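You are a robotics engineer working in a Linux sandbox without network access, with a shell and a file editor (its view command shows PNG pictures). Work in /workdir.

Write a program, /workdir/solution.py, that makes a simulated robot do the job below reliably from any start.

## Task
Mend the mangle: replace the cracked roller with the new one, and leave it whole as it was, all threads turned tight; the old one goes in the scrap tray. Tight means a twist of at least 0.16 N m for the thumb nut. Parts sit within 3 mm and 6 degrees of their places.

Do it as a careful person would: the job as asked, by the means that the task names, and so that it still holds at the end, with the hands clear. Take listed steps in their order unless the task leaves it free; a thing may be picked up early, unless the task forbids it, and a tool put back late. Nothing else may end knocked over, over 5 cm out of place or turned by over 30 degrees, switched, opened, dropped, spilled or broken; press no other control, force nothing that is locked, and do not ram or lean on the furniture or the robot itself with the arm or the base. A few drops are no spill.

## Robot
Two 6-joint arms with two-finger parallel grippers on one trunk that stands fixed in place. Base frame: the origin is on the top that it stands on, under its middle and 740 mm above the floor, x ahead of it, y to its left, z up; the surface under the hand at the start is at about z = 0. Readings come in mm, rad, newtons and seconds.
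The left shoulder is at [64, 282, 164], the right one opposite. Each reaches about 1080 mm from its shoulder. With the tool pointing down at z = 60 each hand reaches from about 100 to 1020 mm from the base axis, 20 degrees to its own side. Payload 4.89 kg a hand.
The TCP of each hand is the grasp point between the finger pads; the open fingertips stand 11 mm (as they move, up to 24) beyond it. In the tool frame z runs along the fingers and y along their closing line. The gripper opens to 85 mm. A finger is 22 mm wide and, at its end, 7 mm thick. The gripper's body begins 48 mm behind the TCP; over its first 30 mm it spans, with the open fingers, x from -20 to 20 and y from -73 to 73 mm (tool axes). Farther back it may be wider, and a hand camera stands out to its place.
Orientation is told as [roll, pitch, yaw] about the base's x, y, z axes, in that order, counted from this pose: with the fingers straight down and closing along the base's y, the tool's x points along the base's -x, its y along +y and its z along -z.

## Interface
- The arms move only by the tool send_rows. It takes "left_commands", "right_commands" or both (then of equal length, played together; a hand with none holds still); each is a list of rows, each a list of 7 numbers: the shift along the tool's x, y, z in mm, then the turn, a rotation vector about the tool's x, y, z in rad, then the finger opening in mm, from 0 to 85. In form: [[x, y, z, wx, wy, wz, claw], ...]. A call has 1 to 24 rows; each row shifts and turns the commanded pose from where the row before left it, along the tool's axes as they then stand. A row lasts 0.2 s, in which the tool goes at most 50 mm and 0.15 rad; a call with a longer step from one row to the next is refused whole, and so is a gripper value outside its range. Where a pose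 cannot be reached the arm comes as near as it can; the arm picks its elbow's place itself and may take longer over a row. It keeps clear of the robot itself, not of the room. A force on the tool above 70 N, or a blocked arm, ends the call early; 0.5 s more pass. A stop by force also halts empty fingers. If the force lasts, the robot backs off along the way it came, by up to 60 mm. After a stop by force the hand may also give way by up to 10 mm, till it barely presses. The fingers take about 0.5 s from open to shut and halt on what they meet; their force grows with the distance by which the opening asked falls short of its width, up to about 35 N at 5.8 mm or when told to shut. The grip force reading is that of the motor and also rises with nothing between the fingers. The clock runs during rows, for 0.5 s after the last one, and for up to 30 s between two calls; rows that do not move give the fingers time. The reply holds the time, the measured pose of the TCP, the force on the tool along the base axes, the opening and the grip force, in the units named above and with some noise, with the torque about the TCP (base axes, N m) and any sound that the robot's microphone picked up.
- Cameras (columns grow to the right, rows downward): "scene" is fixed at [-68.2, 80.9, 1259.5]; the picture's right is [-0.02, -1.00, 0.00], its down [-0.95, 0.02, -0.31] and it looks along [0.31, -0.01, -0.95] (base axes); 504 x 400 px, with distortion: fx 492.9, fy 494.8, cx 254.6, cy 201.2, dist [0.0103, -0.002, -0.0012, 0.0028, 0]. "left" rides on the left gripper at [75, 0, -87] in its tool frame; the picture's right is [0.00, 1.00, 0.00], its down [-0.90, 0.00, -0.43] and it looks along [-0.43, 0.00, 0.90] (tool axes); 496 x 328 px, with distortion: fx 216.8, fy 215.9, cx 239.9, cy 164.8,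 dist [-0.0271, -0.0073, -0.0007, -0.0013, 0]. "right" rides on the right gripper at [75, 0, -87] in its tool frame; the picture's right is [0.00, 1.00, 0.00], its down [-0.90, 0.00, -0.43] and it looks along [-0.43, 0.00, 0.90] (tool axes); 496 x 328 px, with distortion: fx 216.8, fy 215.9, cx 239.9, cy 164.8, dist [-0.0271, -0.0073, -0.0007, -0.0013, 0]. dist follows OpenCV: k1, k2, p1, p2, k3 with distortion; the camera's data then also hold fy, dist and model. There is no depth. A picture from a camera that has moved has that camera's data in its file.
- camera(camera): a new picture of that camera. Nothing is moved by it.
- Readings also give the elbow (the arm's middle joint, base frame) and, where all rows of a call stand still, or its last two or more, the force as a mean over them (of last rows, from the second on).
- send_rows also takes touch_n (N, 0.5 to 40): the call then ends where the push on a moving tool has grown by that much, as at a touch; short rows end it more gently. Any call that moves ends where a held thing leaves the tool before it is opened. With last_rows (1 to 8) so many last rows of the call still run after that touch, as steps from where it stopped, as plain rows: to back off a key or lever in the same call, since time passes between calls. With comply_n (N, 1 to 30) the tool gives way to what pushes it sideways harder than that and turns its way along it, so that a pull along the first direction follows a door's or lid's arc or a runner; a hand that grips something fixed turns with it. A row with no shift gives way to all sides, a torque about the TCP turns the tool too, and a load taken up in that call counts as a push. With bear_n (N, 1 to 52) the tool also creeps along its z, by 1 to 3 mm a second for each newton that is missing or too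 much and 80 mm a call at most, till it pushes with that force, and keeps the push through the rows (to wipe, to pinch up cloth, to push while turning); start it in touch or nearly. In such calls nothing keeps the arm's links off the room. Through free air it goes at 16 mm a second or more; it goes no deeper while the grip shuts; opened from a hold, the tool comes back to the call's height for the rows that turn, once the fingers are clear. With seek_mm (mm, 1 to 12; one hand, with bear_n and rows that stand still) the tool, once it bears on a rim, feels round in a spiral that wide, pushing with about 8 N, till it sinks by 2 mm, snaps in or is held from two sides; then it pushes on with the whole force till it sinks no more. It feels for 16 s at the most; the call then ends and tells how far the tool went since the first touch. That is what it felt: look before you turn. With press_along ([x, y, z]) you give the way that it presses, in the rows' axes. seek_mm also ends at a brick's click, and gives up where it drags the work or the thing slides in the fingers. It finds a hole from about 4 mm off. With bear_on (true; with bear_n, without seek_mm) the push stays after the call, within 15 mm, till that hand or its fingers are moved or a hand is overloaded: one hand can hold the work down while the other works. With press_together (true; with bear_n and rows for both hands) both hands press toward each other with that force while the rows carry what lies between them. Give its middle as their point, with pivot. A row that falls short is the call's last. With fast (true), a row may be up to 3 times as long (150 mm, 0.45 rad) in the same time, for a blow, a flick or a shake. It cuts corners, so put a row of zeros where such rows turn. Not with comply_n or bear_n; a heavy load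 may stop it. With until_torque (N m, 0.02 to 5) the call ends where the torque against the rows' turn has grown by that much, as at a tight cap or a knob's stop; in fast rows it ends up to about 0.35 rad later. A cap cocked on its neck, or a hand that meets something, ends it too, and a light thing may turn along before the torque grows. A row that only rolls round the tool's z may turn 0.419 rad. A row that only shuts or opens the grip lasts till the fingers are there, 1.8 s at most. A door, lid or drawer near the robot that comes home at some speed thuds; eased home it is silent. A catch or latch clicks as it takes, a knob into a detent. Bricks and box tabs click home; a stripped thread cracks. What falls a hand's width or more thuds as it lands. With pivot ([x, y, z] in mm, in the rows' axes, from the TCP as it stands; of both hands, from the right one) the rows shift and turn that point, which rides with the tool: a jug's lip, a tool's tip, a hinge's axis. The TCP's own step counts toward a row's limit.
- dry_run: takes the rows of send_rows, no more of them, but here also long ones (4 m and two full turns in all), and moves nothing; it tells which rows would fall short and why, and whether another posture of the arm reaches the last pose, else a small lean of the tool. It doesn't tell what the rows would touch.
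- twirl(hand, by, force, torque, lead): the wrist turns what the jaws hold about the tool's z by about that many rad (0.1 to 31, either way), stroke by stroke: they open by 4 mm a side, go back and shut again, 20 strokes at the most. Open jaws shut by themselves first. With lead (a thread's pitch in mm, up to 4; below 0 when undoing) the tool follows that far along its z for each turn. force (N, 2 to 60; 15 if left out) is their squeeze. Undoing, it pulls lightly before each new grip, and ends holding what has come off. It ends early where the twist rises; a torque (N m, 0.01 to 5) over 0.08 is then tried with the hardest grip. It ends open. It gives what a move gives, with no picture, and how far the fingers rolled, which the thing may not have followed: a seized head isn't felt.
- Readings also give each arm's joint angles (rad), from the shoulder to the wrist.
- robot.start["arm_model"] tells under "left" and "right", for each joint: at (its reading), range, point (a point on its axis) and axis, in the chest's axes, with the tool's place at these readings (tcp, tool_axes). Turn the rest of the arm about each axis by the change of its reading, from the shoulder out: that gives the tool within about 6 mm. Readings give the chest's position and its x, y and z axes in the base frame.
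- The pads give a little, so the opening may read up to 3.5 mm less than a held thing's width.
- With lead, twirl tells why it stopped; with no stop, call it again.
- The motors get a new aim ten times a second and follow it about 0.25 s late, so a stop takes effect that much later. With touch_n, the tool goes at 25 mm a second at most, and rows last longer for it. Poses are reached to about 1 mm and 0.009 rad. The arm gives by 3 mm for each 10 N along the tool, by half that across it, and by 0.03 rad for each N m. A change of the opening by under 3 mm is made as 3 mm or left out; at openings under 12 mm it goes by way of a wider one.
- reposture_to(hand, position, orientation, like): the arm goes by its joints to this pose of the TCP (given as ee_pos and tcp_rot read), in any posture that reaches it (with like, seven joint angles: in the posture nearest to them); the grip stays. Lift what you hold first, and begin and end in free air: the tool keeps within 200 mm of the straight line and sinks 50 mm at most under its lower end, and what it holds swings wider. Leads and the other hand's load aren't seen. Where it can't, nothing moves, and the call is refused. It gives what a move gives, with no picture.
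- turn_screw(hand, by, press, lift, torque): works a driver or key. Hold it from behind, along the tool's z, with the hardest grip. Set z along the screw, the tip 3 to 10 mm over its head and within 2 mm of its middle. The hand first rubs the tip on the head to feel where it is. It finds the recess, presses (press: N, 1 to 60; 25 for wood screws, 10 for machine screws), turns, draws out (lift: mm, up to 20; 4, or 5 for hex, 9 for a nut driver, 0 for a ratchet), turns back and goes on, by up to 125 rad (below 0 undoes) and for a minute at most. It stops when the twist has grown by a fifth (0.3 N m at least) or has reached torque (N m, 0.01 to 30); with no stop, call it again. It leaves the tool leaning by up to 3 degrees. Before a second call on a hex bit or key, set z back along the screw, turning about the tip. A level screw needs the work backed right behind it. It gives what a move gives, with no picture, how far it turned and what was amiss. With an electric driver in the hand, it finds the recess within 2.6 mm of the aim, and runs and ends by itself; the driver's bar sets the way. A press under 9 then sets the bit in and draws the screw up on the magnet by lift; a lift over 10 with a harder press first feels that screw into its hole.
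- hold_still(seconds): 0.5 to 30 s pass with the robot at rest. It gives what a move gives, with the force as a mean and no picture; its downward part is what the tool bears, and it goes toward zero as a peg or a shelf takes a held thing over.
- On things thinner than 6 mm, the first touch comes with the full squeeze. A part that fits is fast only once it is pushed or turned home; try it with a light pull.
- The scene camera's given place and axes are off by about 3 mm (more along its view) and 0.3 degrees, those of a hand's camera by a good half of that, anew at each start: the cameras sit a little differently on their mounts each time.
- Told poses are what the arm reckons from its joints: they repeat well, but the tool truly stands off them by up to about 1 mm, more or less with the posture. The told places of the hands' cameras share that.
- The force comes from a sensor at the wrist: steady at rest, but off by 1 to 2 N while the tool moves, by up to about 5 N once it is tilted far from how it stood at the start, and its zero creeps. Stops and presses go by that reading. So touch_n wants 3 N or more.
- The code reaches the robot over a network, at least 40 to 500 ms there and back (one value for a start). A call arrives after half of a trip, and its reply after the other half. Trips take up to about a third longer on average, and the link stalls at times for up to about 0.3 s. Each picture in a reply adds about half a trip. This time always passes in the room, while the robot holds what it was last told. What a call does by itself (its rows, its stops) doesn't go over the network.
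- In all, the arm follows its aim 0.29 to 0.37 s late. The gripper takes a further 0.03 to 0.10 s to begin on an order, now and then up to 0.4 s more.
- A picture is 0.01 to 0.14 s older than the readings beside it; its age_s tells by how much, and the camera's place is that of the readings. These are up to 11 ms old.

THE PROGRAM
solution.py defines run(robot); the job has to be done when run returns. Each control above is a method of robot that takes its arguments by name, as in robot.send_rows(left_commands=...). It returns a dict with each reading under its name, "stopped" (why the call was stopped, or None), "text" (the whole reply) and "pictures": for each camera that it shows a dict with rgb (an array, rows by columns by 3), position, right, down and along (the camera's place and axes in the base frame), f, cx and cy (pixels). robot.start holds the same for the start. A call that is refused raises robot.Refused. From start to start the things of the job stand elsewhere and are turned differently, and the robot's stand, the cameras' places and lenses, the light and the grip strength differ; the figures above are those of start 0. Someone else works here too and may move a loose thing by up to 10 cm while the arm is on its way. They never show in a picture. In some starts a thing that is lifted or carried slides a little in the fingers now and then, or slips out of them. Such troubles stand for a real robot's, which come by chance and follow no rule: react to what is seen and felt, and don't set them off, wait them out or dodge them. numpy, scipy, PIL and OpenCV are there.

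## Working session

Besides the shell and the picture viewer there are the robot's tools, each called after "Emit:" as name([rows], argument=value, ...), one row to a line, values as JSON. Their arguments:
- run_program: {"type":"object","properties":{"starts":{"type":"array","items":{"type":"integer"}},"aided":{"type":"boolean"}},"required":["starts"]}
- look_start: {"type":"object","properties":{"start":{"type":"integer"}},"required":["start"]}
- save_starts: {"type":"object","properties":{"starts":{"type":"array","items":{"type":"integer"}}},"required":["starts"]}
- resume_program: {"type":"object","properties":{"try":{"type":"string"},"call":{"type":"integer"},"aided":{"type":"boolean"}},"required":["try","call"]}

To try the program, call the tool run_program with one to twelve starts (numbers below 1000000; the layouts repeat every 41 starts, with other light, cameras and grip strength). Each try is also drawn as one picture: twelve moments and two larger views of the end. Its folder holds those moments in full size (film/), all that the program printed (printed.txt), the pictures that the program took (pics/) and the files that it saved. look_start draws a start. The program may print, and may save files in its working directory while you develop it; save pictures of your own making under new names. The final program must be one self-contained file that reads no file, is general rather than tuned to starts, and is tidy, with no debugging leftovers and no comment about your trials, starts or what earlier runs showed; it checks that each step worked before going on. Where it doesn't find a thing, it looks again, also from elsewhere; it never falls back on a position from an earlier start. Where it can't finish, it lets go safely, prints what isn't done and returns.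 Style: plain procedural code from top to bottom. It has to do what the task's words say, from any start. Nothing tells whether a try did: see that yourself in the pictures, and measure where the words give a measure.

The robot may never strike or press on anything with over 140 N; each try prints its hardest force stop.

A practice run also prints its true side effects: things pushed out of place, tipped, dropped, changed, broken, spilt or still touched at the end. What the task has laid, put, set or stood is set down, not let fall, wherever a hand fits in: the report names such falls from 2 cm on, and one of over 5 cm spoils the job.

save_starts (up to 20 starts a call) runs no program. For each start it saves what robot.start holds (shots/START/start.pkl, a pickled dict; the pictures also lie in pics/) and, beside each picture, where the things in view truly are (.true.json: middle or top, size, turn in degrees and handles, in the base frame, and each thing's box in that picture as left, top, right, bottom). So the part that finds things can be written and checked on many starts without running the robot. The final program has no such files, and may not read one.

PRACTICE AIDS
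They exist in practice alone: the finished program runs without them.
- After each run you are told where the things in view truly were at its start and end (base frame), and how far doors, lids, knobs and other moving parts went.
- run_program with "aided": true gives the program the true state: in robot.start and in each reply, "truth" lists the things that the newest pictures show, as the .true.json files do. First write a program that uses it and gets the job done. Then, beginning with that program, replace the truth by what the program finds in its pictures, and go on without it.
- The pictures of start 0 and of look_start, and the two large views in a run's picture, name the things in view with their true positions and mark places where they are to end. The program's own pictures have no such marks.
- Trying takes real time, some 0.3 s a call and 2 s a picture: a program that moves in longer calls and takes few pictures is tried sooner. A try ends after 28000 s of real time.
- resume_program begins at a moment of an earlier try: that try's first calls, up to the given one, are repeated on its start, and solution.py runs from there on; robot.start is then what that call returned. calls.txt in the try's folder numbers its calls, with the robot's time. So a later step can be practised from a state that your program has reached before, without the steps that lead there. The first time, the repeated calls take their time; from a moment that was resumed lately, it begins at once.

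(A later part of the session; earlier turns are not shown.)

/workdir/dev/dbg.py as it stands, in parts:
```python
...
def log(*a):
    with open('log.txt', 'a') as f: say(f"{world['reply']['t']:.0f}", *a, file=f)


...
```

Emit:
run_program(starts=[1,4,5,7,9,14,30,32,33,37,39,40], aided=true)

```text
start 1: the program ran to its end; ended at 989 s after 524 calls; force stops 0; side effects: none; picture: runs/018_start1/film.png
truly, at the start (base frame, mm): new roller middle [398.0, 16.0, 21.0], turned 171.0 degrees; bearing block middle [349.0, -150.0, 166.0], turned -90.0 degrees; bearing block middle [349.0, -349.0, 166.0], turned -90.0 degrees; yoke bar middle [348.0, -249.0, 201.0], turned -90.0 degrees; thumb nut middle [348.0, -113.0, 217.0], turned -90.0 degrees; thumb nut middle [349.0, -387.0, 217.0], turned -90.0 degrees; cracked roller middle [348.0, -249.0, 130.0], turned -90.0 degrees; scrap top [369.0, -595.0, 4.0], turned -90.0 degrees; cranked lower roller middle [348.0, -269.0, 84.0], turned to -12.3 degrees (shut 0.0, open 360.0); mangle leaflet middle [629.0, 49.0, 133.0], turned -90.0 degrees; roller cradle middle [358.0, 80.0, 13.0], turned 0.0 degrees; scrap tray middle [369.0, -595.0, 15.0], turned -90.0 degrees
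truly, at the end (base frame, mm): new roller middle [349.0, -249.0, 130.0], turned -90.0 degrees; bearing block middle [347.0, -150.0, 166.0], turned -90.0 degrees; bearing block middle [347.0, -350.0, 166.0], turned -90.0 degrees; yoke bar middle [348.0, -251.0, 201.0], turned -90.0 degrees; thumb nut middle [348.0, -113.0, 217.0], turned 98.0 degrees; thumb nut middle [349.0, -387.0, 217.0], turned -112.0 degrees; cracked roller middle [372.0, -590.0, 25.0], turned 180.0 degrees; scrap top [369.0, -595.0, 4.0], turned -90.0 degrees
truly, parts that move: cranked lower roller turns from 0 (shut) to 360 (open) degrees: -12.3 at the start, -12.9 to -12.3 on the way, -12.7 at the end
the right nut is tight at 0.43 N m
the left nut is tight at 0.55 N m
The mangle is mended.

start 4: the program ran to its end; ended at 928 s after 471 calls; force stops 0; side effects: none; picture: runs/018_start4/film.png
truly, at the start (base frame, mm): new roller middle [331.0, 318.0, 21.0], turned 120.0 degrees; bearing block middle [248.0, 250.0, 166.0], turned -90.0 degrees; bearing block middle [248.0, 50.0, 166.0], turned -90.0 degrees; yoke bar middle [247.0, 150.0, 201.0], turned -90.0 degrees; thumb nut middle [248.0, 287.0, 217.0], turned -90.0 degrees; thumb nut middle [248.0, 13.0, 217.0], turned -90.0 degrees; cracked roller middle [249.0, 150.0, 130.0], turned -90.0 degrees; scrap top [268.0, -195.0, 4.0], turned -90.0 degrees; mangle leaflet middle [550.0, 499.0, 133.0], turned -86.0 degrees; cranked lower roller middle [248.0, 131.0, 84.0], turned to 0.0 degrees (shut 0.0, open 360.0)
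truly, at the end (base frame, mm): new roller middle [249.0, 151.0, 130.0], turned -90.0 degrees; bearing block middle [247.0, 249.0, 166.0], turned -90.0 degrees; bearing block middle [247.0, 50.0, 166.0], turned -90.0 degrees; yoke bar middle [248.0, 149.0, 201.0], turned -90.0 degrees; thumb nut middle [248.0, 287.0, 217.0], turned -125.0 degrees; thumb nut middle [248.0, 13.0, 217.0], turned -115.0 degrees; cracked roller middle [269.0, -199.0, 25.0], turned -180.0 degrees; scrap top [268.0, -195.0, 4.0], turned -90.0 degrees
truly, parts that move: cranked lower roller turns from 0 (shut) to 360 (open) degrees: 0 at the start, 0 to 0.2 on the way, 0.2 at the end
the right nut is tight at 0.55 N m
the left nut is tight at 0.57 N m
The mangle is mended.

start 5: the program ran to its end; ended at 501 s after 235 calls; force stops 0; side effects: none; picture: runs/018_start5/film.png
truly, at the start (base frame, mm): new roller middle [326.0, 296.0, 21.0], turned 96.0 degrees; bearing block middle [248.0, 250.0, 166.0], turned -90.0 degrees; bearing block middle [248.0, 50.0, 166.0], turned -90.0 degrees; yoke bar middle [247.0, 150.0, 201.0], turned -90.0 degrees; thumb nut middle [248.0, 287.0, 217.0], turned -90.0 degrees; thumb nut middle [248.0, 13.0, 217.0], turned -90.0 degrees; cracked roller middle [249.0, 150.0, 130.0], turned -90.0 degrees; scrap top [268.0, -195.0, 4.0], turned -90.0 degrees; mangle leaflet middle [508.0, 432.0, 133.0], turned -93.0 degrees; cranked lower roller middle [248.0, 131.0, 84.0], turned to 0.0 degrees (shut 0.0, open 360.0)
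truly, at the end (base frame, mm): new roller middle [326.0, 296.0, 21.0], turned 96.0 degrees; bearing block middle [557.0, -323.0, 27.0], turned -169.0 degrees; bearing block middle [438.0, -5.0, 13.0], turned -2.0 degrees; yoke bar middle [561.0, 7.0, 8.0], turned -90.0 degrees; thumb nut middle [472.0, 98.0, 8.0], turned 68.0 degrees; thumb nut middle [380.0, -21.0, 8.0], turned 60.0 degrees; cracked roller middle [249.0, 150.0, 130.0], turned -90.0 degrees; scrap top [268.0, -195.0, 4.0], turned -90.0 degrees
truly, parts that move: cranked lower roller turns from 0 (shut) to 360 (open) degrees: 0 at the start, 0 to 0 on the way, 0 at the end
DROPPED the right block
Stopped: there is no place for the left block. Not done: the left block (table), the cracked roller (tray), the new roller (seat), the right block (seat), the left block (seat), the yoke (seat), the right nut (seat), the right nut (tightened), the left nut (seat), the left nut (tightened)

start 7: the program ran to its end; ended at 1034 s after 466 calls; force stops 0; side effects: none; picture: runs/018_start7/film.png
truly, at the start (base frame, mm): new roller middle [447.0, 131.0, 21.0], turned 98.0 degrees; bearing block middle [348.0, 150.0, 166.0], turned -90.0 degrees; bearing block middle [348.0, -50.0, 166.0], turned -90.0 degrees; yoke bar middle [347.0, 50.0, 201.0], turned -90.0 degrees; thumb nut middle [348.0, 187.0, 217.0], turned -90.0 degrees; thumb nut middle [348.0, -87.0, 217.0], turned -90.0 degrees; cracked roller middle [349.0, 50.0, 130.0], turned -90.0 degrees; scrap top [368.0, -295.0, 4.0], turned -90.0 degrees; mangle leaflet middle [619.0, 281.0, 133.0], turned -89.0 degrees
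truly, at the end (base frame, mm): new roller middle [349.0, 51.0, 130.0], turned -90.0 degrees; bearing block middle [347.0, 150.0, 166.0], turned -90.0 degrees; bearing block middle [347.0, -51.0, 166.0], turned -90.0 degrees; yoke bar middle [348.0, 50.0, 201.0], turned -90.0 degrees; thumb nut middle [348.0, 187.0, 217.0], turned -68.0 degrees; thumb nut middle [348.0, -87.0, 217.0], turned -89.0 degrees; cracked roller middle [368.0, -301.0, 25.0], turned -180.0 degrees; scrap top [368.0, -295.0, 4.0], turned -90.0 degrees
truly, parts that move: cranked lower roller turns from 0 (shut) to 360 (open) degrees: 0 at the start, 0 to 0.1 on the way, 0.1 at the end
the right nut is tight at 0.62 N m
the left nut is tight at 0.59 N m
The mangle is mended.

start 9: the program ran to its end; ended at 986 s after 499 calls; force stops 0; side effects: none; picture: runs/018_start9/film.png
truly, at the start (base frame, mm): new roller middle [209.0, 173.0, 21.0], turned 87.0 degrees; bearing block middle [298.0, 150.0, 166.0], turned -90.0 degrees; bearing block middle [298.0, -50.0, 166.0], turned -90.0 degrees; yoke bar middle [297.0, 50.0, 201.0], turned -90.0 degrees; thumb nut middle [298.0, 187.0, 217.0], turned -90.0 degrees; thumb nut middle [298.0, -87.0, 217.0], turned -90.0 degrees; cracked roller middle [299.0, 50.0, 130.0], turned -90.0 degrees; scrap top [318.0, -295.0, 4.0], turned -90.0 degrees; cranked lower roller middle [298.0, 31.0, 84.0], turned to 0.0 degrees (shut 0.0, open 360.0)
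truly, at the end (base frame, mm): new roller middle [297.0, 50.0, 130.0], turned 90.0 degrees; bearing block middle [299.0, 150.0, 166.0], turned -90.0 degrees; bearing block middle [299.0, -50.0, 166.0], turned -90.0 degrees; yoke bar middle [298.0, 50.0, 201.0], turned -90.0 degrees; thumb nut middle [298.0, 187.0, 217.0], turned -138.0 degrees; thumb nut middle [298.0, -87.0, 217.0], turned 16.0 degrees; cracked roller middle [319.0, -302.0, 25.0], turned -179.0 degrees; scrap top [318.0, -295.0, 4.0], turned -90.0 degrees
truly, parts that move: cranked lower roller turns from 0 (shut) to 360 (open) degrees: 0 at the start, 0 to 0.6 on the way, 0.5 at the end
the right nut is tight at 0.57 N m
the left nut is tight at 0.59 N m
The mangle is mended.

start 14: the program ran to its end; ended at 1248 s after 626 calls; force stops 0; side effects: none; picture: runs/018_start14/film.png
truly, at the start (base frame, mm): new roller middle [232.0, 152.0, 21.0], turned 5.0 degrees; bearing block middle [298.0, 50.0, 166.0], turned -90.0 degrees; bearing block middle [298.0, -150.0, 166.0], turned -90.0 degrees; yoke bar middle [297.0, -50.0, 201.0], turned -90.0 degrees; thumb nut middle [298.0, 87.0, 217.0], turned -90.0 degrees; thumb nut middle [298.0, -187.0, 217.0], turned -90.0 degrees; cracked roller middle [299.0, -50.0, 130.0], turned -90.0 degrees; scrap top [318.0, -395.0, 4.0], turned -90.0 degrees; cranked lower roller middle [298.0, -69.0, 84.0], turned to 0.0 degrees (shut 0.0, open 360.0); mangle leaflet middle [540.0, 202.0, 133.0], turned -93.0 degrees
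truly, at the end (base frame, mm): new roller middle [298.0, -49.0, 130.0], turned -90.0 degrees; bearing block middle [297.0, 49.0, 166.0], turned -90.0 degrees; bearing block middle [298.0, -150.0, 166.0], turned -90.0 degrees; yoke bar middle [298.0, -50.0, 201.0], turned -90.0 degrees; thumb nut middle [470.0, -134.0, 14.0], turned -89.0 degrees; thumb nut middle [298.0, -187.0, 217.0], turned 80.0 degrees; cracked roller middle [319.0, -390.0, 25.0], turned 0.0 degrees; scrap top [318.0, -395.0, 4.0], turned -90.0 degrees; cranked lower roller middle [298.0, -69.0, 84.0], turned to 0.1 degrees (shut 0.0, open 360.0)
truly, parts that move: cranked lower roller turns from 0 (shut) to 360 (open) degrees: 0 at the start, 0 to 0.1 on the way, 0.1 at the end
the right nut is tight at 0.53 N m
Stopped: the left nut could not be brought to the seat. Not done: the left nut (seat), the left nut (tightened)

start 30: the program ran to its end; ended at 856 s after 513 calls; force stops 0; side effects: none; picture: runs/018_start30/film.png
truly, at the start (base frame, mm): new roller middle [552.0, 116.0, 21.0], turned -81.0 degrees; bearing block middle [348.0, 50.0, 166.0], turned -90.0 degrees; bearing block middle [348.0, -150.0, 166.0], turned -90.0 degrees; yoke bar middle [347.0, -50.0, 201.0], turned -90.0 degrees; thumb nut middle [348.0, 87.0, 217.0], turned -90.0 degrees; thumb nut middle [348.0, -187.0, 217.0], turned -90.0 degrees; cracked roller middle [349.0, -50.0, 130.0], turned -90.0 degrees; scrap top [368.0, -395.0, 4.0], turned -90.0 degrees; cranked lower roller middle [348.0, -69.0, 84.0], turned to 0.0 degrees (shut 0.0, open 360.0); mangle leaflet middle [674.0, 314.0, 133.0], turned -93.0 degrees; roller cradle middle [358.0, 280.0, 13.0],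 turned 0.0 degrees
truly, at the end (base frame, mm): new roller middle [349.0, -49.0, 130.0], turned -90.0 degrees; bearing block middle [349.0, 51.0, 166.0], turned -90.0 degrees; bearing block middle [349.0, -150.0, 166.0], turned -90.0 degrees; yoke bar middle [348.0, -50.0, 201.0], turned -90.0 degrees; thumb nut middle [230.0, 169.0, 8.0], turned 59.0 degrees; thumb nut middle [229.0, -252.0, 8.0], turned 66.0 degrees; cracked roller middle [368.0, -397.0, 25.0], turned 180.0 degrees; scrap top [368.0, -395.0, 4.0], turned -90.0 degrees; cranked lower roller middle [348.0, -69.0, 84.0], turned to 0.4 degrees (shut 0.0, open 360.0); scrap tray middle [368.0, -395.0, 15.0], turned -90.0 degrees
truly, parts that move: cranked lower roller turns from 0 (shut) to 360 (open) degrees: 0 at the start, 0 to 0.4 on the way, 0.4 at the end
DROPPED the new roller
Stopped: the right nut could not be brought to the seat. Not done: the right nut (seat), the right nut (tightened), the left nut (seat), the left nut (tightened)

start 32: the program ran to its end; ended at 1049 s after 517 calls; force stops 0; side effects: none; picture: runs/018_start32/film.png
truly, at the start (base frame, mm): new roller middle [341.0, 305.0, 21.0], turned -100.0 degrees; bearing block middle [198.0, 300.0, 166.0], turned -90.0 degrees; bearing block middle [198.0, 100.0, 166.0], turned -90.0 degrees; yoke bar middle [197.0, 200.0, 201.0], turned -90.0 degrees; thumb nut middle [198.0, 337.0, 217.0], turned -90.0 degrees; thumb nut middle [198.0, 63.0, 217.0], turned -90.0 degrees; cracked roller middle [199.0, 200.0, 130.0], turned -90.0 degrees; mangle leaflet middle [481.0, 499.0, 133.0], turned -97.0 degrees
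truly, at the end (base frame, mm): new roller middle [197.0, 201.0, 130.0], turned 90.0 degrees; bearing block middle [199.0, 300.0, 166.0], turned -90.0 degrees; bearing block middle [199.0, 100.0, 166.0], turned -90.0 degrees; yoke bar middle [198.0, 199.0, 201.0], turned -90.0 degrees; thumb nut middle [198.0, 337.0, 217.0], turned -114.0 degrees; thumb nut middle [198.0, 63.0, 217.0], turned -100.0 degrees; cracked roller middle [221.0, -140.0, 25.0], turned 0.0 degrees; scrap top [218.0, -145.0, 4.0], turned -90.0 degrees
truly, parts that move: cranked lower roller turns from 0 (shut) to 360 (open) degrees: 0 at the start, 0 to 0.4 on the way, 0.4 at the end
DROPPED the yoke
DROPPED the right block
the right nut is tight at 0.51 N m
the left nut is tight at 0.59 N m
The mangle is mended.

start 33: the program ran to its end; ended at 967 s after 496 calls; force stops 0; side effects: none; picture: runs/018_start33/film.png
truly, at the start (base frame, mm): new roller middle [312.0, 509.0, 21.0], turned -5.0 degrees; bearing block middle [248.0, 350.0, 166.0], turned -90.0 degrees; bearing block middle [248.0, 150.0, 166.0], turned -90.0 degrees; yoke bar middle [247.0, 250.0, 201.0], turned -90.0 degrees; thumb nut middle [248.0, 387.0, 217.0], turned -90.0 degrees; thumb nut middle [248.0, 113.0, 217.0], turned -90.0 degrees; cracked roller middle [249.0, 250.0, 130.0], turned -90.0 degrees; scrap top [268.0, -95.0, 4.0], turned -90.0 degrees; cranked lower roller middle [248.0, 231.0, 84.0], turned to 0.0 degrees (shut 0.0, open 360.0); mangle leaflet middle [556.0, 633.0, 133.0], turned -92.0 degrees
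truly, at the end (base frame, mm): new roller middle [249.0, 250.0, 130.0], turned 90.0 degrees; bearing block middle [247.0, 351.0, 166.0], turned -90.0 degrees; bearing block middle [248.0, 150.0, 166.0], turned -90.0 degrees; yoke bar middle [248.0, 249.0, 201.0], turned -90.0 degrees; thumb nut middle [248.0, 387.0, 217.0], turned 76.0 degrees; thumb nut middle [248.0, 113.0, 217.0], turned 67.0 degrees; cracked roller middle [268.0, -92.0, 25.0], turned -180.0 degrees; scrap top [268.0, -95.0, 4.0], turned -90.0 degrees
truly, parts that move: cranked lower roller turns from 0 (shut) to 360 (open) degrees: 0 at the start, -0.4 to 0 on the way, -0.4 at the end
the right nut is tight at 0.53 N m
the left nut is tight at 0.44 N m
The mangle is mended.

start 37: the program ran to its end; ended at 1013 s after 505 calls; force stops 0; side effects: none; picture: runs/018_start37/film.png
truly, at the start (base frame, mm): new roller middle [389.0, 389.0, 21.0], turned 105.0 degrees; bearing block middle [248.0, 350.0, 166.0], turned -90.0 degrees; bearing block middle [248.0, 150.0, 166.0], turned -90.0 degrees; yoke bar middle [248.0, 250.0, 201.0], turned -90.0 degrees; thumb nut middle [248.0, 387.0, 217.0], turned -90.0 degrees; thumb nut middle [248.0, 113.0, 217.0], turned -90.0 degrees; cracked roller middle [248.0, 250.0, 130.0], turned -90.0 degrees; scrap top [268.0, -95.0, 4.0], turned -90.0 degrees; mangle leaflet middle [524.0, 581.0, 133.0], turned -96.0 degrees; cranked lower roller middle [248.0, 231.0, 84.0], turned to -0.0 degrees (shut 0.0, open 360.0)
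truly, at the end (base frame, mm): new roller middle [249.0, 251.0, 130.0], turned 90.0 degrees; bearing block middle [249.0, 350.0, 166.0], turned -90.0 degrees; bearing block middle [249.0, 149.0, 166.0], turned -90.0 degrees; yoke bar middle [248.0, 249.0, 201.0], turned -90.0 degrees; thumb nut middle [248.0, 387.0, 217.0], turned 3.0 degrees; thumb nut middle [248.0, 113.0, 217.0], turned 79.0 degrees; cracked roller middle [268.0, -100.0, 25.0], turned 180.0 degrees
truly, parts that move: cranked lower roller turns from 0 (shut) to 360 (open) degrees: -0 at the start, -0 to 0.2 on the way, 0.2 at the end
DROPPED the yoke
the right nut is tight at 0.61 N m
the left nut is tight at 0.81 N m
The mangle is mended.

start 39: the program ran to its end; ended at 920 s after 464 calls; force stops 0; side effects: none; picture: runs/018_start39/film.png
truly, at the start (base frame, mm): new roller middle [245.0, 138.0, 33.0], turned -171.0 degrees; bearing block middle [298.0, 100.0, 166.0], turned -90.0 degrees; bearing block middle [298.0, -100.0, 166.0], turned -90.0 degrees; yoke bar middle [297.0, 0.0, 201.0], turned -90.0 degrees; thumb nut middle [298.0, 137.0, 217.0], turned -90.0 degrees; thumb nut middle [298.0, -137.0, 217.0], turned -90.0 degrees; cracked roller middle [299.0, 0.0, 130.0], turned -90.0 degrees; scrap top [318.0, -345.0, 4.0], turned -90.0 degrees; cranked lower roller middle [298.0, -19.0, 84.0], turned to 0.0 degrees (shut 0.0, open 360.0); mangle leaflet middle [560.0, 255.0, 133.0], turned -95.0 degrees
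truly, at the end (base frame, mm): new roller middle [299.0, 1.0, 130.0], turned -90.0 degrees; bearing block middle [299.0, 99.0, 166.0], turned -90.0 degrees; bearing block middle [299.0, -100.0, 166.0], turned -90.0 degrees; yoke bar middle [299.0, 1.0, 201.0], turned -90.0 degrees; thumb nut middle [298.0, 137.0, 217.0], turned -91.0 degrees; thumb nut middle [298.0, -137.0, 217.0], turned -113.0 degrees; cracked roller middle [320.0, -348.0, 25.0], turned -180.0 degrees; scrap top [319.0, -345.0, 4.0], turned -90.0 degrees
truly, parts that move: cranked lower roller turns from 0 (shut) to 360 (open) degrees: 0 at the start, 0 to 0.3 on the way, 0.2 at the end
the right nut is tight at 0.61 N m
the left nut is tight at 0.57 N m
The mangle is mended.

start 40: the program ran to its end; ended at 995 s after 500 calls; force stops 0; side effects: none; picture: runs/018_start40/film.png
truly, at the start (base frame, mm): new roller middle [341.0, 259.0, 21.0], turned 174.0 degrees; bearing block middle [348.0, 150.0, 166.0], turned -90.0 degrees; bearing block middle [348.0, -50.0, 166.0], turned -90.0 degrees; yoke bar middle [347.0, 50.0, 201.0], turned -90.0 degrees; thumb nut middle [348.0, 187.0, 217.0], turned -90.0 degrees; thumb nut middle [348.0, -87.0, 217.0], turned -90.0 degrees; cracked roller middle [349.0, 50.0, 130.0], turned -90.0 degrees; scrap top [368.0, -295.0, 4.0], turned -90.0 degrees; mangle leaflet middle [619.0, 424.0, 133.0], turned -94.0 degrees; cranked lower roller middle [348.0, 31.0, 84.0], turned to 0.0 degrees (shut 0.0, open 360.0)
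truly, at the end (base frame, mm): new roller middle [348.0, 51.0, 130.0], turned -90.0 degrees; bearing block middle [347.0, 150.0, 166.0], turned -90.0 degrees; bearing block middle [348.0, -49.0, 166.0], turned -90.0 degrees; yoke bar middle [348.0, 50.0, 201.0], turned -90.0 degrees; thumb nut middle [348.0, 187.0, 217.0], turned 84.0 degrees; thumb nut middle [348.0, -87.0, 217.0], turned -114.0 degrees; cracked roller middle [369.0, -299.0, 25.0], turned -180.0 degrees; scrap top [368.0, -295.0, 4.0], turned -90.0 degrees
truly, parts that move: cranked lower roller turns from 0 (shut) to 360 (open) degrees: 0 at the start, 0 to 0.2 on the way, 0.2 at the end
the right nut is tight at 0.59 N m
the left nut is tight at 0.61 N m
The mangle is mended.
```

```bash
cd /workdir/runs && cat > ../dev/lg.sh <<'EOF'
#!/bin/bash
# lg.sh dir from-time [to-time]
grep -v regrip /workdir/runs/$1/log.txt | awk -v a=$2 -v b=${3:-99999} '$1+0>=a && $1+0<=b' | sed -e "s/stopped in row [0-9]* (right hand): //; s/the force on the tool changed by as much as was asked; the *r* *//; s/'name': //; s/'size': \[[^]]*\], //; s/\.0\([],]\)/\1/g; s/  */ /g; s/the //g" | cut -c1-${W:-190}
EOF
chmod +x ../dev/lg.sh; ../dev/lg.sh 018_start5 340; echo; ../dev/lg.sh 018_start14 800 | head -40
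```

```text
350 STOP {'touch_n': 5} [560.6, 7.5, 26.7] [0.003, 0.002, 1.571] F[-0.2, -0.2, 1.6] T[0, -0.01, -0.02] op 32.0 
350 lay_down True [560. 7.8 8. ] [ 0.5 -0.3 0. ]
353 == bring right block table
353 plan right block table right [247.8 49.9 190.5] [ 0. 0. -90.] jaw 48 off [ 0. 0. 24.5] way [[0, 0, 37]] 0.0s
373 take p6 True r [248.2, 49.9, 226.6] [0.003, 0.005, -1.568] F[-0.4, -0.1, -0.6] T[0.02, -0.09, 0] op 32.0 
380 DROPPED right block r [330, 60.9, 314.7] [0, 0.002, 1.363] F[-0.8, -0.2, 0.2] T[0.02, -0.12, -0.02] op 0.0 heard: thud
392 sight p7 right block [330. 60.9 10. ] -> [439.7 -4.9 12. ] yaw 178.2 up [-1. 0. 0.] | err [ 1.7 0.1 -1. ] tyaw -2.0 tilt 90 0.5s
397 sight p8 right block [439.7 -4.9 12. ] -> [439. -4.5 12. ] yaw 178.0 up [-1. 0. 0.] | err [ 1. 0.5 -1. ] tyaw -2.0 tilt 90 0.3s
397 == bring left block table
397 plan left block table right [248. 249.9 190.5] [ 0. 0. 90.] jaw 48 off [ 0. 0. 24.5] way [[0, 0, 37]] 0.0s
412 take p8 True r [247.8, 249.8, 227.2] [0, -0.004, 1.569] F[-0.1, 0, -0.4] T[-0.02, -0.04, -0.01] op 32.0 
421 STOP {'touch_n': 5} held thing left tool; commanded pose is now r [381, 68.8, 70.3] [-0.001, 0, -3.138] F[0.2, 0.4, 1.7] T[0.07, -0.01, 0.01] op 16.0 
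423 lay_down False [380. 67.8 27. ] [ 0. -0. 59.3]
433 STOP {'touch_n': 5} [469.9, -112.4, 70.3] [0, -0.003, 0.002] F[-0.2, 0.4, 1.3] T[-0.04, -0.06, -0.01] op 15.6 
434 lay_down False [ 470. -112.2 27. ] [-0. -0.2 59.5]
441 STOP {'touch_n': 5} [500.1, -232, 70.2] [0, 0.004, -0.005] F[-0.4, -0.1, 1.3] T[-0.01, -0.08, -0.01] op 15.6 
442 lay_down False [ 500. -232.2 27. ] [-0.5 -0.2 60.5]
453 STOP {'touch_n': 5} [260, -353, 70.2] [-0.002, -0.002, -3.138] F[0, -0.3, 1.3] T[0.02, -0.03, -0.02] op 15.6 
454 lay_down False [ 260. -352.2 27. ] [-0.2 0.1 60.3]
454 Stopped: there is no place for left block. Not done: left block (table), cracked roller (tray), new roller (seat), right block (seat), left block (seat), yoke (seat), right nut (seat), r
465 STOP {'touch_n': 5} [590.2, -232.9, 70.4] [0.005, 0.002, 0.001] F[-0.6, -0.3, 1.3] T[0.05, -0.06, -0.02] op 15.6 
466 lay_down False [ 590. -232.2 27. ] [-0.3 0.3 59.9]
474 STOP {'touch_n': 5} [379.8, -351.7, 70.3] [-0.005, -0.003, 0.002] F[-0.3, -0.1, 0.9] T[0, -0.1, -0.01] op 15.6 
475 lay_down False [ 380. -352.2 27. ] [ 0.5 0. 60.2]
482 STOP {'touch_n': 5} [470.5, -322.4, 70.2] [0, 0.002, -0.007] F[-0.6, -0.2, 1.2] T[0, -0.08, 0.01] op 15.6 
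483 lay_down False [ 470. -322.2 27. ] [ 0.2 0.2 59.9]
490 STOP {'touch_n': 5} [559.8, -321.9, 70.1] [0, 0, 0.002] F[-0.4, -0.1, 1.3] T[0, -0.04, -0.02] op 15.6 
491 lay_down False [ 560. -322.2 27. ] [ 0.5 -0.4 60. ]
494 STOP {'touch_n': 5} [560.5, -322.7, 70.1] [0, 0, 0.002] F[-0.4, -0.5, 1.5] T[0.06, -0.04, -0.02] op 15.6 

811 twist 0.53 r [297.8, -187, 235.5] [0.002, -0.005, 1.773] F[-0.4, 0, 0.1] T[-0.07, -0.08, 0.53] op 27.5 
814 right nut is tight at 0.53 N m
814 == bring left nut seat
820 sight p25 left nut [ 439.8 -105. 10. ] -> [ 438.7 -104.7 8. ] yaw -25.0 up [ 0. 0. -1.] | err [-2.3 0.3 -0. ] tyaw -119.0 tilt 0 0.4s
820 plan left nut seat NONE 0.0s
820 plan left nut table right [ 449.3 -109.6 25.3] [ 0. -45. 155.] jaw 45 off [ 4. -0. 20.5] way [[0, 0, 45]] 0.1s
837 take p26 True [ 439.7 -104.5 8. ] yaw -25.0 up [ 0. 0. -1.] | err [-1.3 0.5 -0. ] tyaw -119.0 tilt 0 r [450.4, -108.7, 69.9] [0.005, -0.787, 2.702] F[-0.5, -1.3, -2.1] T[0.15, 0.05, -0.1
854 STOP {'touch_n': 5} [469.7, -151.2, 25.7] [-0.005, 0.778, -1.574] F[-1.5, 3.5, 1.4] T[-0.71, -0.16, -0.13] op 29.5 
854 lay_down True [ 470. -134.4 14.5] [-0.3 0.4 -0.6]
862 sight p27 left nut [ 469.7 -134. 10. ] -> [ 473.4 -135. 14.5] yaw -1.1 up [0. 1. 0.] | err [-0.6 -0. 0.5] tyaw 0.0 tilt 90 0.2s
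862 plan left nut seat NONE 0.0s
862 plan left nut table right [ 473.4 -135. 31. ] [ 0. 0. -91.1] jaw 45 off [ 0. 0. 16.5] way [[0, 0, 45]] 5.2s
882 take p28 True [ 473.5 -134.7 14.5] yaw -0.2 up [0. 1. 0.] | err [-0.5 0.3 0.5] tyaw 0.0 tilt 90 r [474.2, -135.1, 76.2] [-0.007, -0.002, -1.587] F[-0.3, 0.6, -1] T[-0.09, -0.06, 0.01] op
892 STOP {'touch_n': 5} [470.4, -134.5, 31.5] [-0.009, 0, 0.001] F[-1, -0.2, 1.2] T[0.01, -0.19, 0.03] op 27.5 
892 lay_down True [ 470. -134.4 14.5] [ 0.4 -0.2 0.5]
901 sight p29 left nut [ 470.4 -134.6 10. ] -> [ 473.8 -134.4 14.5] yaw -86.4 up [0. 1. 0.] | err [3.8 0.6 0.5] tyaw 90.0 tilt 90 0.2s
901 plan left nut seat NONE 0.0s
901 plan left nut table right [ 473.8 -134.4 31. ] [0. 0. 3.6] jaw 45 off [ 0. 0. 16.5] way [[0, 0, 45]] 0.1s
918 take p30 True [ 474.2 -134.7 14.5] yaw -88.2 up [0. 1. 0.] | err [4.2 0.3 0.5] tyaw 90.0 tilt 90 r [475, -135.1, 76.2] [0, 0.002, 0.059] F[-0.4, 0.2, -1.1] T[-0.05, -0.08, 0] op 27.5 
926 STOP {'touch_n': 5} [469.8, -134.9, 30.5] [0.003, 0.009, 0.002] F[0.2, 0.3, 1.5] T[-0.06, 0, 0.03] op 27.5 
926 lay_down True [ 470. -134.4 14.5] [-0.3 -0.4 -0.5]
934 sight p31 left nut [ 469.7 -134.9 10. ] -> [ 466. -134.4 14.5] yaw 90.3 up [0. 1. 0.] | err [1. 0.6 0.5] tyaw 91.0 tilt 90 0.2s
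934 plan left nut seat NONE 0.0s
934 plan left nut table right [ 466. -134.4 31. ] [0. 0. 0.3] jaw 45 off [ 0. 0. 16.5] way [[0, 0, 45]] 0.1s
952 take p32 True [ 465.1 -134.5 14.5] yaw 91.3 up [0. 1. 0.] | err [0.1 0.5 0.5] tyaw 91.0 tilt 90 r [464.3, -134.9, 76.1] [0.002, -0.005, 0.007] F[-0.4, 0.1, -0.7] T[-0.04, -0.06, 0] op 27
959 STOP {'touch_n': 5} [470.7, -134.6, 30.9] [0, -0.002, -0.003] F[-0.1, -0.1, 0.9] T[0.02, -0.1, 0.02] op 27.5 
959 lay_down True [ 470. -134.4 14.5] [ 0.7 -0.2 -0.1]
968 sight p33 left nut [ 470.7 -134.6 10. ] -> [ 471.1 -134.9 14.5] yaw 92.4 up [0. 1. 0.] | err [0.1 0.1 0.5] tyaw 90.0 tilt 90 0.2s
968 plan left nut seat NONE 0.0s
968 plan left nut table right [ 471.1 -134.9 31. ] [0. 0. 2.4] jaw 45 off [ 0. 0. 16.5] way [[0, 0, 45]] 0.1s
985 take p34 True [ 471. -134.7 14.5] yaw 91.1 up [0. 1. 0.] | err [0. 0.3 0.5] tyaw 90.0 tilt 90 r [470.5, -134.9, 76.5] [0.006, -0.004, 0.042] F[-0.6, -0.2, -0.8] T[0.01, -0.08, 0] op 28.0
992 STOP {'touch_n': 5} [469.9, -134, 30.9] [-0.002, -0.002, -0.003] F[-0.3, -0.2, 0.4] T[0.04, -0.11, 0.03] op 28.0 
992 lay_down True [ 470. -134.4 14.5] [-0.1 0.4 -0.1]
1001 sight p35 left nut [ 469.9 -134. 10. ] -> None {'thumb nut', 'centre': [470, -134, 14], 'yaw': 89, 'tilt': 90, 'foot_top_z': [-6, 33]} 0.2s
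1013 sight p37 left nut [ 472.5 -133. 10. ] -> [ 470.4 -133.9 14.5] yaw 87.2 up [0. 1. 0.] | err [0.4 0.1 0.5] tyaw 89.0 tilt 90 0.2s
1013 plan left nut seat NONE 0.0s
1013 plan left nut table right [ 470.4 -133.9 31. ] [ 0. 0. 177.2] jaw 45 off [ 0. 0. 16.5] way [[0, 0, 45]] 0.1s
1030 take p38 True [ 469.4 -133.8 14.5] yaw 88.8 up [0. 1. 0.] | err [-0.6 0.2 0.5] tyaw 89.0 tilt 90 r [469.1, -134, 75.6] [-0.004, -0.005, 3.096] F[-0.4, 0.3, -1.1] T[-0.05, -0.06, 0] op 2
1041 STOP {'touch_n': 5} [470.4, -134.7, 30.8] [-0.003, -0.003, 0.002] F[-0.4, 0.9, 0.5] T[-0.11, -0.08, 0.01] op 27.5 
1041 lay_down True [ 470. -134.4 14.5] [ 0.4 -0.3 -0.2]
```

```bash
cd /workdir/runs && ../dev/lg.sh 018_start30 400 | head -60
```

```text
406 STOP {'touch_n': 5} [367.7, -392.9, 33.5] [0.003, -0.003, -0.002] F[1.2, -0.7, -3.5] T[0.1, 0.17, 0] op 41.6 
406 lay_down True [ 368. -392.9 25. ] [-0.3 0. 0.2]
415 make_out p7 scrap tray [ 368. -394.8 15. ] yaw 0.0 up [0. 0. 1.] | err [0. 0.2 0. ] tyaw -90.0 tilt 0
421 sight p8 cracked roller [ 367.7 -392.9 10. ] -> [ 368.1 -396.5 21.6] yaw -0.3 up [0. 0. 1.] | err [ 0.1 0.5 -3.4] tyaw 180.0 tilt 12 0.4s
421 == bring new roller seat
433 sight p9 new roller [552.8 113.6 10. ] -> [551.9 114.2 20.1] yaw 99.3 up [0. 0. 1.] | err [-0.1 -1.8 -0.9] tyaw -81.0 tilt 1 0.3s
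433 plan new roller seat NONE 0.1s
433 plan new roller table right [557.9 77. 27.7] [ 0. -20.1 99.3] jaw 58 off [-32.9 -0. 20. ] way [[0, 0, 45]] 0.4s
450 take p10 True [551.7 114.1 20.3] yaw 99.2 up [0. 0. 1.] | err [-0.3 -1.9 -0.7] tyaw -81.0 tilt 1 r [557.7, 76.2, 72.2] [0, -0.346, 1.731] F[-0.7, -0.6, -3.7] T[-0.11, -0.11, -0.06] op 41
463 STOP {'touch_n': 5} [500.5, 25.6, 34.5] [-0.004, -0.356, -1.576] F[0.7, -0.8, -4.4] T[0.25, 0.09, -0.01] op 41.6 
463 lay_down True [500. -11.1 21. ] [ 0.2 -1.1 6.2]
469 sight p11 new roller [500.2 -12.2 10. ] -> [500.5 -11.9 19.9] yaw 89.4 up [0. 0. 1.] | err [ 0.5 1.1 -1.1] tyaw 89.0 tilt 6 0.3s
469 plan new roller seat right [500.5 -11.9 27.9] [ 0. 0. -90.6] jaw 58 off [0. 0. 8.] way [[0, 0, 45]] 0.0s
485 take p12 True [500.5 -12.2 20.2] yaw -90.7 up [0. 0. 1.] | err [ 0.5 0.8 -0.8] tyaw 89.0 tilt 6 r [500.7, -11.6, 73.3] [0, 0.002, -1.584] F[0, -0.3, -4.9] T[0.02, 0.02, -0.01] op 41.2 
487 DROPPED new roller r [502.2, -11.5, 266.1] [0, 0.002, -1.584] F[-0.4, -0.8, -0.1] T[0.1, -0.06, -0.01] op 0.0 heard: thud
498 sight p13 new roller [502.2 -11.5 10. ] -> [510.2 -10. 19.6] yaw 88.8 up [0. 0. 1.] | err [ 0.2 1. -1.4] tyaw 89.0 tilt 8 0.3s
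498 plan new roller seat right [510.2 -10. 27.6] [ 0. 0. -91.2] jaw 58 off [0. 0. 8.] way [[0, 0, 45]] 0.0s
513 take p14 True [510.2 -10.6 20.1] yaw -91.1 up [0. 0. 1.] | err [ 0.2 0.4 -0.9] tyaw 89.0 tilt 8 r [509.6, -10.7, 72.7] [-0.003, 0.002, -1.594] F[-0.5, -0.3, -4.4] T[0.02, -0.06, -0.01] o
522 hold p15 new roller [-0.2 -0. 7.7] tilt [-0. 0.1 0.2] err [0.8 0.4 0.5]
529 STOP {'touch_n': 8} [348.7, -50.4, 137.2] [0.007, 0, 1.571] F[-0.5, -2.2, -1.1] T[0.19, 0.01, 0.03] op 41.2 
529 fit_in True [ 0.8 0.1 -0.5]
532 == bring right block seat
538 sight p16 right block [ 470.9 -250.8 10. ] -> [ 469.6 -251.2 27. ] yaw -0.6 up [0. 0. 1.] | err [-0.4 -0.2 0. ] tyaw 0.0 tilt 0 0.5s
538 plan right block seat right [ 469.6 -251.2 51.5] [ 0. 0. -0.6] jaw 48 off [ 0. 0. 24.5] way [[0, 0, 45]] 0.0s
552 take p17 True [ 468.9 -250.8 27. ] yaw -0.5 up [0. 0. 1.] | err [-1.1 0.2 0. ] tyaw 0.0 tilt 0 r [469.4, -251.3, 96.7] [0.005, 0.006, -0.012] F[0.2, -0.3, 0] T[0.03, 0.05, -0.01] op 31.9
560 hold p18 block [-2.2 -0. 25.5] tilt [0. 0. 0.] err [-0.2 -0.5 1.2]
566 STOP {'touch_n': 8} [348.1, -148, 190.1] [0.002, -0.004, -1.574] F[0, -0.3, 1.8] T[0.04, 0, 0.02] op 31.9 
566 fit_in True [ 0.3 0. -1.4]
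569 == bring left block seat
574 sight p19 left block [350.2 169. 10. ] -> [349.9 170.1 27. ] yaw 89.6 up [0. 0. 1.] | err [-0.1 1.1 0. ] tyaw 90.0 tilt 0 0.4s
574 plan left block seat right [349.9 170.1 51.5] [ 0. 0. -90.4] jaw 48 off [ 0. 0. 24.5] way [[0, 0, 45]] 0.0s
590 take p20 True [350. 170.1 27. ] yaw -90.6 up [0. 0. 1.] | err [0. 1.1 0. ] tyaw 90.0 tilt 0 r [350.7, 170.5, 96.3] [-0.003, 0.002, -1.583] F[0.1, -0.2, 0.1] T[0.02, 0.02, -0.02] op 31.9 
599 hold p21 block [-1.4 -0. 24.7] tilt [0. 0. 0.] err [0.6 0.1 0.4]
606 STOP {'touch_n': 8} [348, 48.8, 189.9] [0, 0.004, 1.578] F[0.2, -0.7, 1.5] T[0.07, 0.01, 0] op 31.9 
606 fit_in True [ 0.1 0.5 -0.8]
608 == bring yoke seat
614 sight p22 yoke [ 590.3 -281.4 10. ] -> [ 590.4 -281.2 5.9] yaw 89.7 up [0. 0. 1.] | err [ 0.4 0.8 -2.1] tyaw -90.0 tilt 0 0.8s
614 plan yoke seat right [ 590.4 -281.2 23.7] [ 0. 0. 89.7] jaw 48 off [ 0. 0. 17.8] way [[0, 0, 45]] 0.0s
628 take p23 True [ 590.6 -281.8 7. ] yaw 89.8 up [0. 0. 1.] | err [ 0.6 0.2 -1. ] tyaw -90.0 tilt 0 r [589.8, -281.3, 70.2] [0, 0, 1.569] F[-0.2, -1.1, -1.1] T[0.15, -0.02, -0.01] op 31.9 
634 hold p24 yoke [-0. 0. 17.4] tilt [-0. -0. -0.1] err [-0.6 0. -0.1]
641 STOP {'touch_n': 8} [347.6, -50.1, 218.5] [0, 0, 1.578] F[-0.1, -0.9, 0.5] T[0.17, 0.03, 0.02] op 31.9 
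641 fit_in True [-0.3 0.2 0.1]
644 == bring right nut seat
649 sight p25 right nut [ 229.7 -251.2 10. ] -> [ 230.6 -251.3 8. ] yaw 3.0 up [0. 0. 1.] | err [ 0.6 -0.3 -0. ] tyaw 66.0 tilt 0 0.4s
649 plan right nut seat right [ 230.6 -251.3 26.5] [ 0. 0. 153.] jaw 45 off [ 0. 0. 18.5] way [[0, 0, 45]] 0.0s
658 STOP {'touch_n': 7} none r [230.2, -252, 40.1] [-0.004, 0, 2.67] F[-0.4, -0.1, 0.7] T[0, -0.04, 0.01] op 45.2 
658 TEXT 
660 take p26 False [ 230.1 -251.2 8. ] yaw 3.0 up [0. 0. 1.] | err [ 0.1 -0.2 -0. ] tyaw 66.0 tilt 0 r [229.3, -251.2, 72.1] [-0.005, 0, 2.67] F[-0.3, -0.6, -0.1] T[0.07, -0.02, -0.01] op 45
666 sight p27 right nut [ 230.1 -251.2 10. ] -> [ 229.5 -251.3 8. ] yaw -3.0 up [0. 0. 1.] | err [-0.5 -0.3 -0. ] tyaw 66.0 tilt 0 0.4s
666 plan right nut seat right [ 229.5 -251.3 26.5] [ 0. 0. -3.] jaw 45 off [ 0. 0. 18.5] way [[0, 0, 45]] 0.0s
675 STOP {'touch_n': 7} none r [230.4, -251.1, 39.1] [0.003, 0.002, -0.051] F[0, -0.4, 0.9] T[0.05, 0.01, 0.01] op 45.2 
675 TEXT 
676 take p28 False [ 229.8 -251. 8. ] yaw -3.0 up [0. 0. 1.] | err [-0.2 -0. -0. ] tyaw 66.0 tilt 0 r [229.4, -251.7, 72] [0.003, 0, -0.051] F[-0.6, -0.2, 0.1] T[0.02, -0.07, 0] op 45.2 
681 sight p29 right nut [ 229.8 -251. 10. ] -> [ 229.3 -250.9 8. ] yaw 87.7 up [0. 0. 1.] | err [-0.7 0.1 -0. ] tyaw 66.0 tilt 0 0.4s
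681 plan right nut seat right [ 229.3 -250.9 26.5] [ 0. 0. -32.3] jaw 45 off [ 0. 0. 18.5] way [[0, 0, 45]] 0.0s
695 STOP {} none r [229.7, -251.3, 39.8] [-0.009, 0, -0.559] F[-2.1, -0.7, 7.7] T[0.13, -0.02, -0.02] op 0.0 
695 TEXT , 1]]
698 take p30 False [ 229.6 -251. 8. ] yaw -92.3 up [0. 0. 1.] | err [-0.4 0. -0. ] tyaw 66.0 tilt 0 r [229.5, -251.4, 69.4] [-0.007, -0.002, -0.559] F[-0.7, -0.3, -0.2] T[0.04, -0.08, -0.02]
704 sight p31 right nut [ 229.6 -251. 10. ] -> [ 229.6 -251. 8. ] yaw 57.0 up [0. 0. 1.] | err [-0.4 -0. -0. ] tyaw 66.0 tilt 0 0.4s
704 plan right nut seat right [ 229.6 -251. 26.5] [ 0. 0. -93.] jaw 45 off [ 0. 0. 18.5] way [[0, 0, 45]] 0.0s
```

```bash
cd /workdir/runs && ../dev/lg.sh 018_start30 140 300 | head -20; grep -n -i -B1 -A1 "short" 018_start30/calls.txt | head -8 | cut -c1-400; head -c 600 018_start30/calls.txt; for d in 018_start*; do echo $d $(grep -c "STOP.*none" $d/log.txt) $(grep -c "take p.* False" $d/log.txt) $(grep -c "fit_in False" $d/log.txt) $(grep -c seek_mm $d/log.txt) $(grep -c "> None" $d/log.txt) $(grep -c route $d/log.txt); done
```

```text
149 take p5 True r [347.1, -187.2, 267.5] [0, -0.003, 0.002] F[0, -0.8, -1.5] T[0.12, 0.01, -0.02] op 28.3 
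157 STOP {'touch_n': 5} none r [229.7, -251.2, 38.3] [0, 0, -0.007] F[0.1, -0.1, -0.8] T[0.02, 0.03, 0.01] op 27.6 
157 TEXT 
157 lay_down True [ 230. -251.1 8. ] [-0.3 -0.1 11.1]
254 == unscrewed left nut
254 == bring left nut table
254 plan left nut table right [348. 86.5 243.5] [ 0. 0. -0.] jaw 45 off [ 0. 0. 18.5] way [[0, 0, 24]] 0.1s
268 take p5 True r [347.6, 86.5, 267] [0.005, 0.007, -0.004] F[-0.1, -1.1, -0.8] T[0.16, 0, -0.03] op 29.3 
277 STOP {'touch_n': 5} [229.8, 168.8, 26.9] [0, 0.002, -0.003] F[0.2, -0.6, 0.9] T[0.07, 0.05, -0.01] op 28.9 
277 lay_down True [230. 168.9 8. ] [-0.2 -0.1 0.1]
280 == bring yoke table
280 plan yoke table right [347.9 -50.3 218.8] [ 0. 0. 90.] jaw 48 off [ 0. 0. 17.8] way [[0, 0, 48]] 0.1s
293 take p5 True r [348.1, -49.2, 266.9] [0.002, 0.002, 1.578] F[0.6, -0.7, -1] T[0.1, 0.08, -0.01] op 31.9 
1 1.9 s send_rows
2 3.3 s send_rows
3 6.9 s send_rows
4 10.3 s send_rows
5 13.8 s send_rows
6 14.7 s send_rows
7 15.5 s send_rows
8 16.8 s send_rows
9 16.8 s camera
10 17.8 s send_rows
11 18.7 s send_rows
12 19.9 s send_rows
13 23.4 s send_rows
14 26.9 s send_rows
15 27.7 s send_rows
16 28.6 s send_rows
17 29.9 s send_rows
18 29.9 s camera
19 31.6 s send_rows
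20 33.4 s send_rows
21 34.7 s send_rows
22 34.7 s camera
23 36.0 s send_rows
24 37.6 s send_rows
25 38.9 s send_rows
26 39.0 s camera
27 40.2 s send_rows
28 42.2 s send_rows
29 43.5 s send_rows
30 43.5 s camera
31 45.4 s send_rows
32 47.4018_start1 0 0 0 1 0 0
018_start14 0 1 0 0 1 2
018_start30 13 12 0 0 0 0
018_start32 0 1 0 0 0 0
018_start33 0 0 0 0 0 1
018_start37 0 1 0 0 0 0
018_start39 0 0 0 0 0 0
018_start4 0 1 0 0 0 0
018_start40 0 0 0 0 0 0
018_start5 0 0 0 0 0 0
018_start7 0 0 0 0 0 0
018_start9 0 0 0 0 0 0
```

```bash
cd /workdir/runs && for d in 018_start32 018_start37; do grep -v regrip $d/log.txt | grep -A7 DROPPED | sed -e "s/stopped in row [0-9]* (right hand): //; s/\.0\([],]\)/\1/g; s/  */ /g; s/the //g" | cut -c1-170; done; grep -h "hold p" 018_start*/log.txt | awk '{$1="";print}' | sed 's/.*hold p[0-9]* //' | sort | sed 's/  */ /g' | awk '{k=$1; print}' | grep -E "roller|yoke" | cut -c1-90
```

```text
352 DROPPED yoke r [471.4, -60.2, 111.1] [0.003, 0, 1.576] F[-0.3, -0.1, 0.3] T[0.01, -0.02, 0] op 0.0 heard: thud
363 sight p7 yoke [471.3 -60.2 10. ] -> [473.7 -58.9 5.7] yaw 89.1 up [0. 0. 1.] | err [-0.3 2.1 -2.3] tyaw -91.0 tilt 0 0.7s
363 == bring right block table
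363 plan right block table right [198. 100.1 190.5] [ 0. 0. -90.] jaw 48 off [ 0. 0. 24.5] way [[0, 0, 37]] 0.0s
384 take p7 True r [197.7, 100, 228] [-0.002, 0.002, -1.569] F[0.6, 0.2, -0.1] T[-0.05, 0.1, -0.01] op 32.0 
396 STOP {'touch_n': 5} force on tool changed by as much as was asked; r [560.2, 148.7, 52.6] [0.002, 0.007, 0.003] F[0.5, 0.1, 0.9] T[-0.01, 0.06, 0.01] op 32.0 
396 lay_down True [560. 148.4 27. ] [0. 0.4 0. ]
399 == bring left block table
--
560 DROPPED right block r [558.9, 148.4, 265] [0, 0.009, 0.005] F[0.1, -0.2, -0.5] T[0.01, 0.03, 0] op 0.0 heard: thud
572 sight p16 right block [558.7 148.4 10. ] -> [560.9 148.9 27. ] yaw -0.0 up [0. 0. 1.] | err [-0.1 -0.1 0. ] tyaw 0.0 tilt 0 0.3s
572 plan right block seat right [560.9 148.9 51.5] [ 0. 0. -0.] jaw 48 off [ 0. 0. 24.5] way [[0, 0, 45]] 0.0s
587 take p17 True [560.2 149. 27. ] yaw 0.0 up [0. 0. 1.] | err [-0.8 0. -0. ] tyaw 0.0 tilt 0 r [559.8, 148.8, 96.4] [0.005, 0.002, 0.007] F[-0.2, -0.4, -0.1] T[0.04, -0
596 hold p18 block [-1.3 0.1 24.7] tilt [0. 0. 0.] err [0.2 0.4 0.4]
604 STOP {'touch_n': 8} force on tool changed by as much as was asked; r [198.7, 101.5, 190.4] [-0.004, 0.002, -1.567] F[-0.1, -0.1, 0.9] T[0, -0.02, 0.01] op 32.0 
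604 fit_in True [ 0.7 0.2 -0.3]
607 == bring left block seat
349 DROPPED yoke r [589.5, 136.8, 99] [0, 0.002, 1.569] F[0.2, -0.5, 0.7] T[0.06, 0.01, -0.01] op 0.0 heard: thud
360 sight p7 yoke [589.5 136.8 10. ] -> [585.3 138.8 6.5] yaw -89.7 up [0. 0. 1.] | err [ 0.3 1.8 -1.5] tyaw -90.0 tilt 0 0.7s
360 == bring right block table
360 plan right block table right [248.7 150.4 190.5] [ 0. 0. -90.] jaw 48 off [ 0. 0. 24.5] way [[0, 0, 37]] 0.0s
381 take p7 True r [249, 150.3, 227.5] [0, 0.004, -1.567] F[0.4, -0.1, -0.4] T[0.02, 0.06, -0.02] op 31.9 
393 STOP {'touch_n': 5} force on tool changed by as much as was asked; r [470, 17.5, 51.7] [-0.002, 0.005, 0] F[0.1, -0.5, 1.3] T[0.03, 0.01, -0.01] op 31.9 
393 lay_down True [470. 17.5 27. ] [-0.1 -0.1 0.1]
396 == bring left block table
new roller [-0.1 0. 12.6] tilt [-0. 0.2 0.1] err [ 0.8 -0.3 -0.2]
new roller [-0.2 -0. 7.7] tilt [-0. 0.1 0.2] err [0.8 0.4 0.5]
new roller [-0.2 0.1 7.6] tilt [-0. 0.1 0. ] err [ 0.4 -0.6 0. ]
new roller [-0.5 0. 7.1] tilt [ 0. -0. -0.3] err [ 0.3 -0.2 0.4]
new roller [-14.6 0.1 12.5] tilt [-0. -0.6 0.3] err [ 1.2 -0.2 -0.6]
new roller [0. 0.1 7.3] tilt [ 0. 0.6 -0.1] err [ 0.4 0.1 -0.7]
new roller [0. 0.1 8. ] tilt [ 0. 0.2 -0.1] err [1.4 0.4 1.2]
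new roller [0.1 0. 7.6] tilt [ 0. -0.1 0. ] err [ 1. 0.2 -0.5]
new roller [15. -0.1 11.8] tilt [0. 0.5 0.2] err [ 0.3 -0.2 -0.2]
new roller [15. 0. 7.6] tilt [-0. 0. 0.] err [ 1.1 -0.1 -0.4]
new roller [15.1 0. 14.2] tilt [0. 0.3 0.1] err [-0.2 0.4 0.1]
yoke [ 0. 0. 17.5] tilt [-0. 0.2 0. ] err [-1.4 0.1 -0.5]
yoke [ 0. 0.1 16.8] tilt [ 0. 0.4 -0. ] err [ 0.7 -0.2 0.5]
yoke [ 0. 0.1 17.9] tilt [-0. 0.2 -0. ] err [0.7 0.5 1. ]
yoke [-0. 0. 16.5] tilt [ 0. -0.2 0.2] err [-0.7 0.2 0.2]
yoke [-0. 0. 16.7] tilt [ 0. -0.5 -0.1] err [-0.1 0.2 -1.1]
yoke [-0. 0. 17.4] tilt [-0. -0. -0.1] err [-0.6 0. -0.1]
yoke [-0. 0. 17.8] tilt [-0. -0.1 0.1] err [-1.5 0.8 0.6]
yoke [-0. 0.1 15.1] tilt [-0. -0.4 0.3] err [-1.1 0.1 -0. ]
yoke [-0. 0.1 16.2] tilt [ 0. -0. -0.1] err [-0.4 -0.4 -0.4]
yoke [-0. 0.1 16.5] tilt [-0. -0.6 -0. ] err [-0.9 -0.2 -0.7]
yoke [-0. 0.1 17.5] tilt [-0. 0.3 0.1] err [ 0.2 -0.1 0.2]
yoke [-0. 0.1 20.7] tilt [ 0. -0.1 -0.1] err [-1.2 0.2 -1. ]
```

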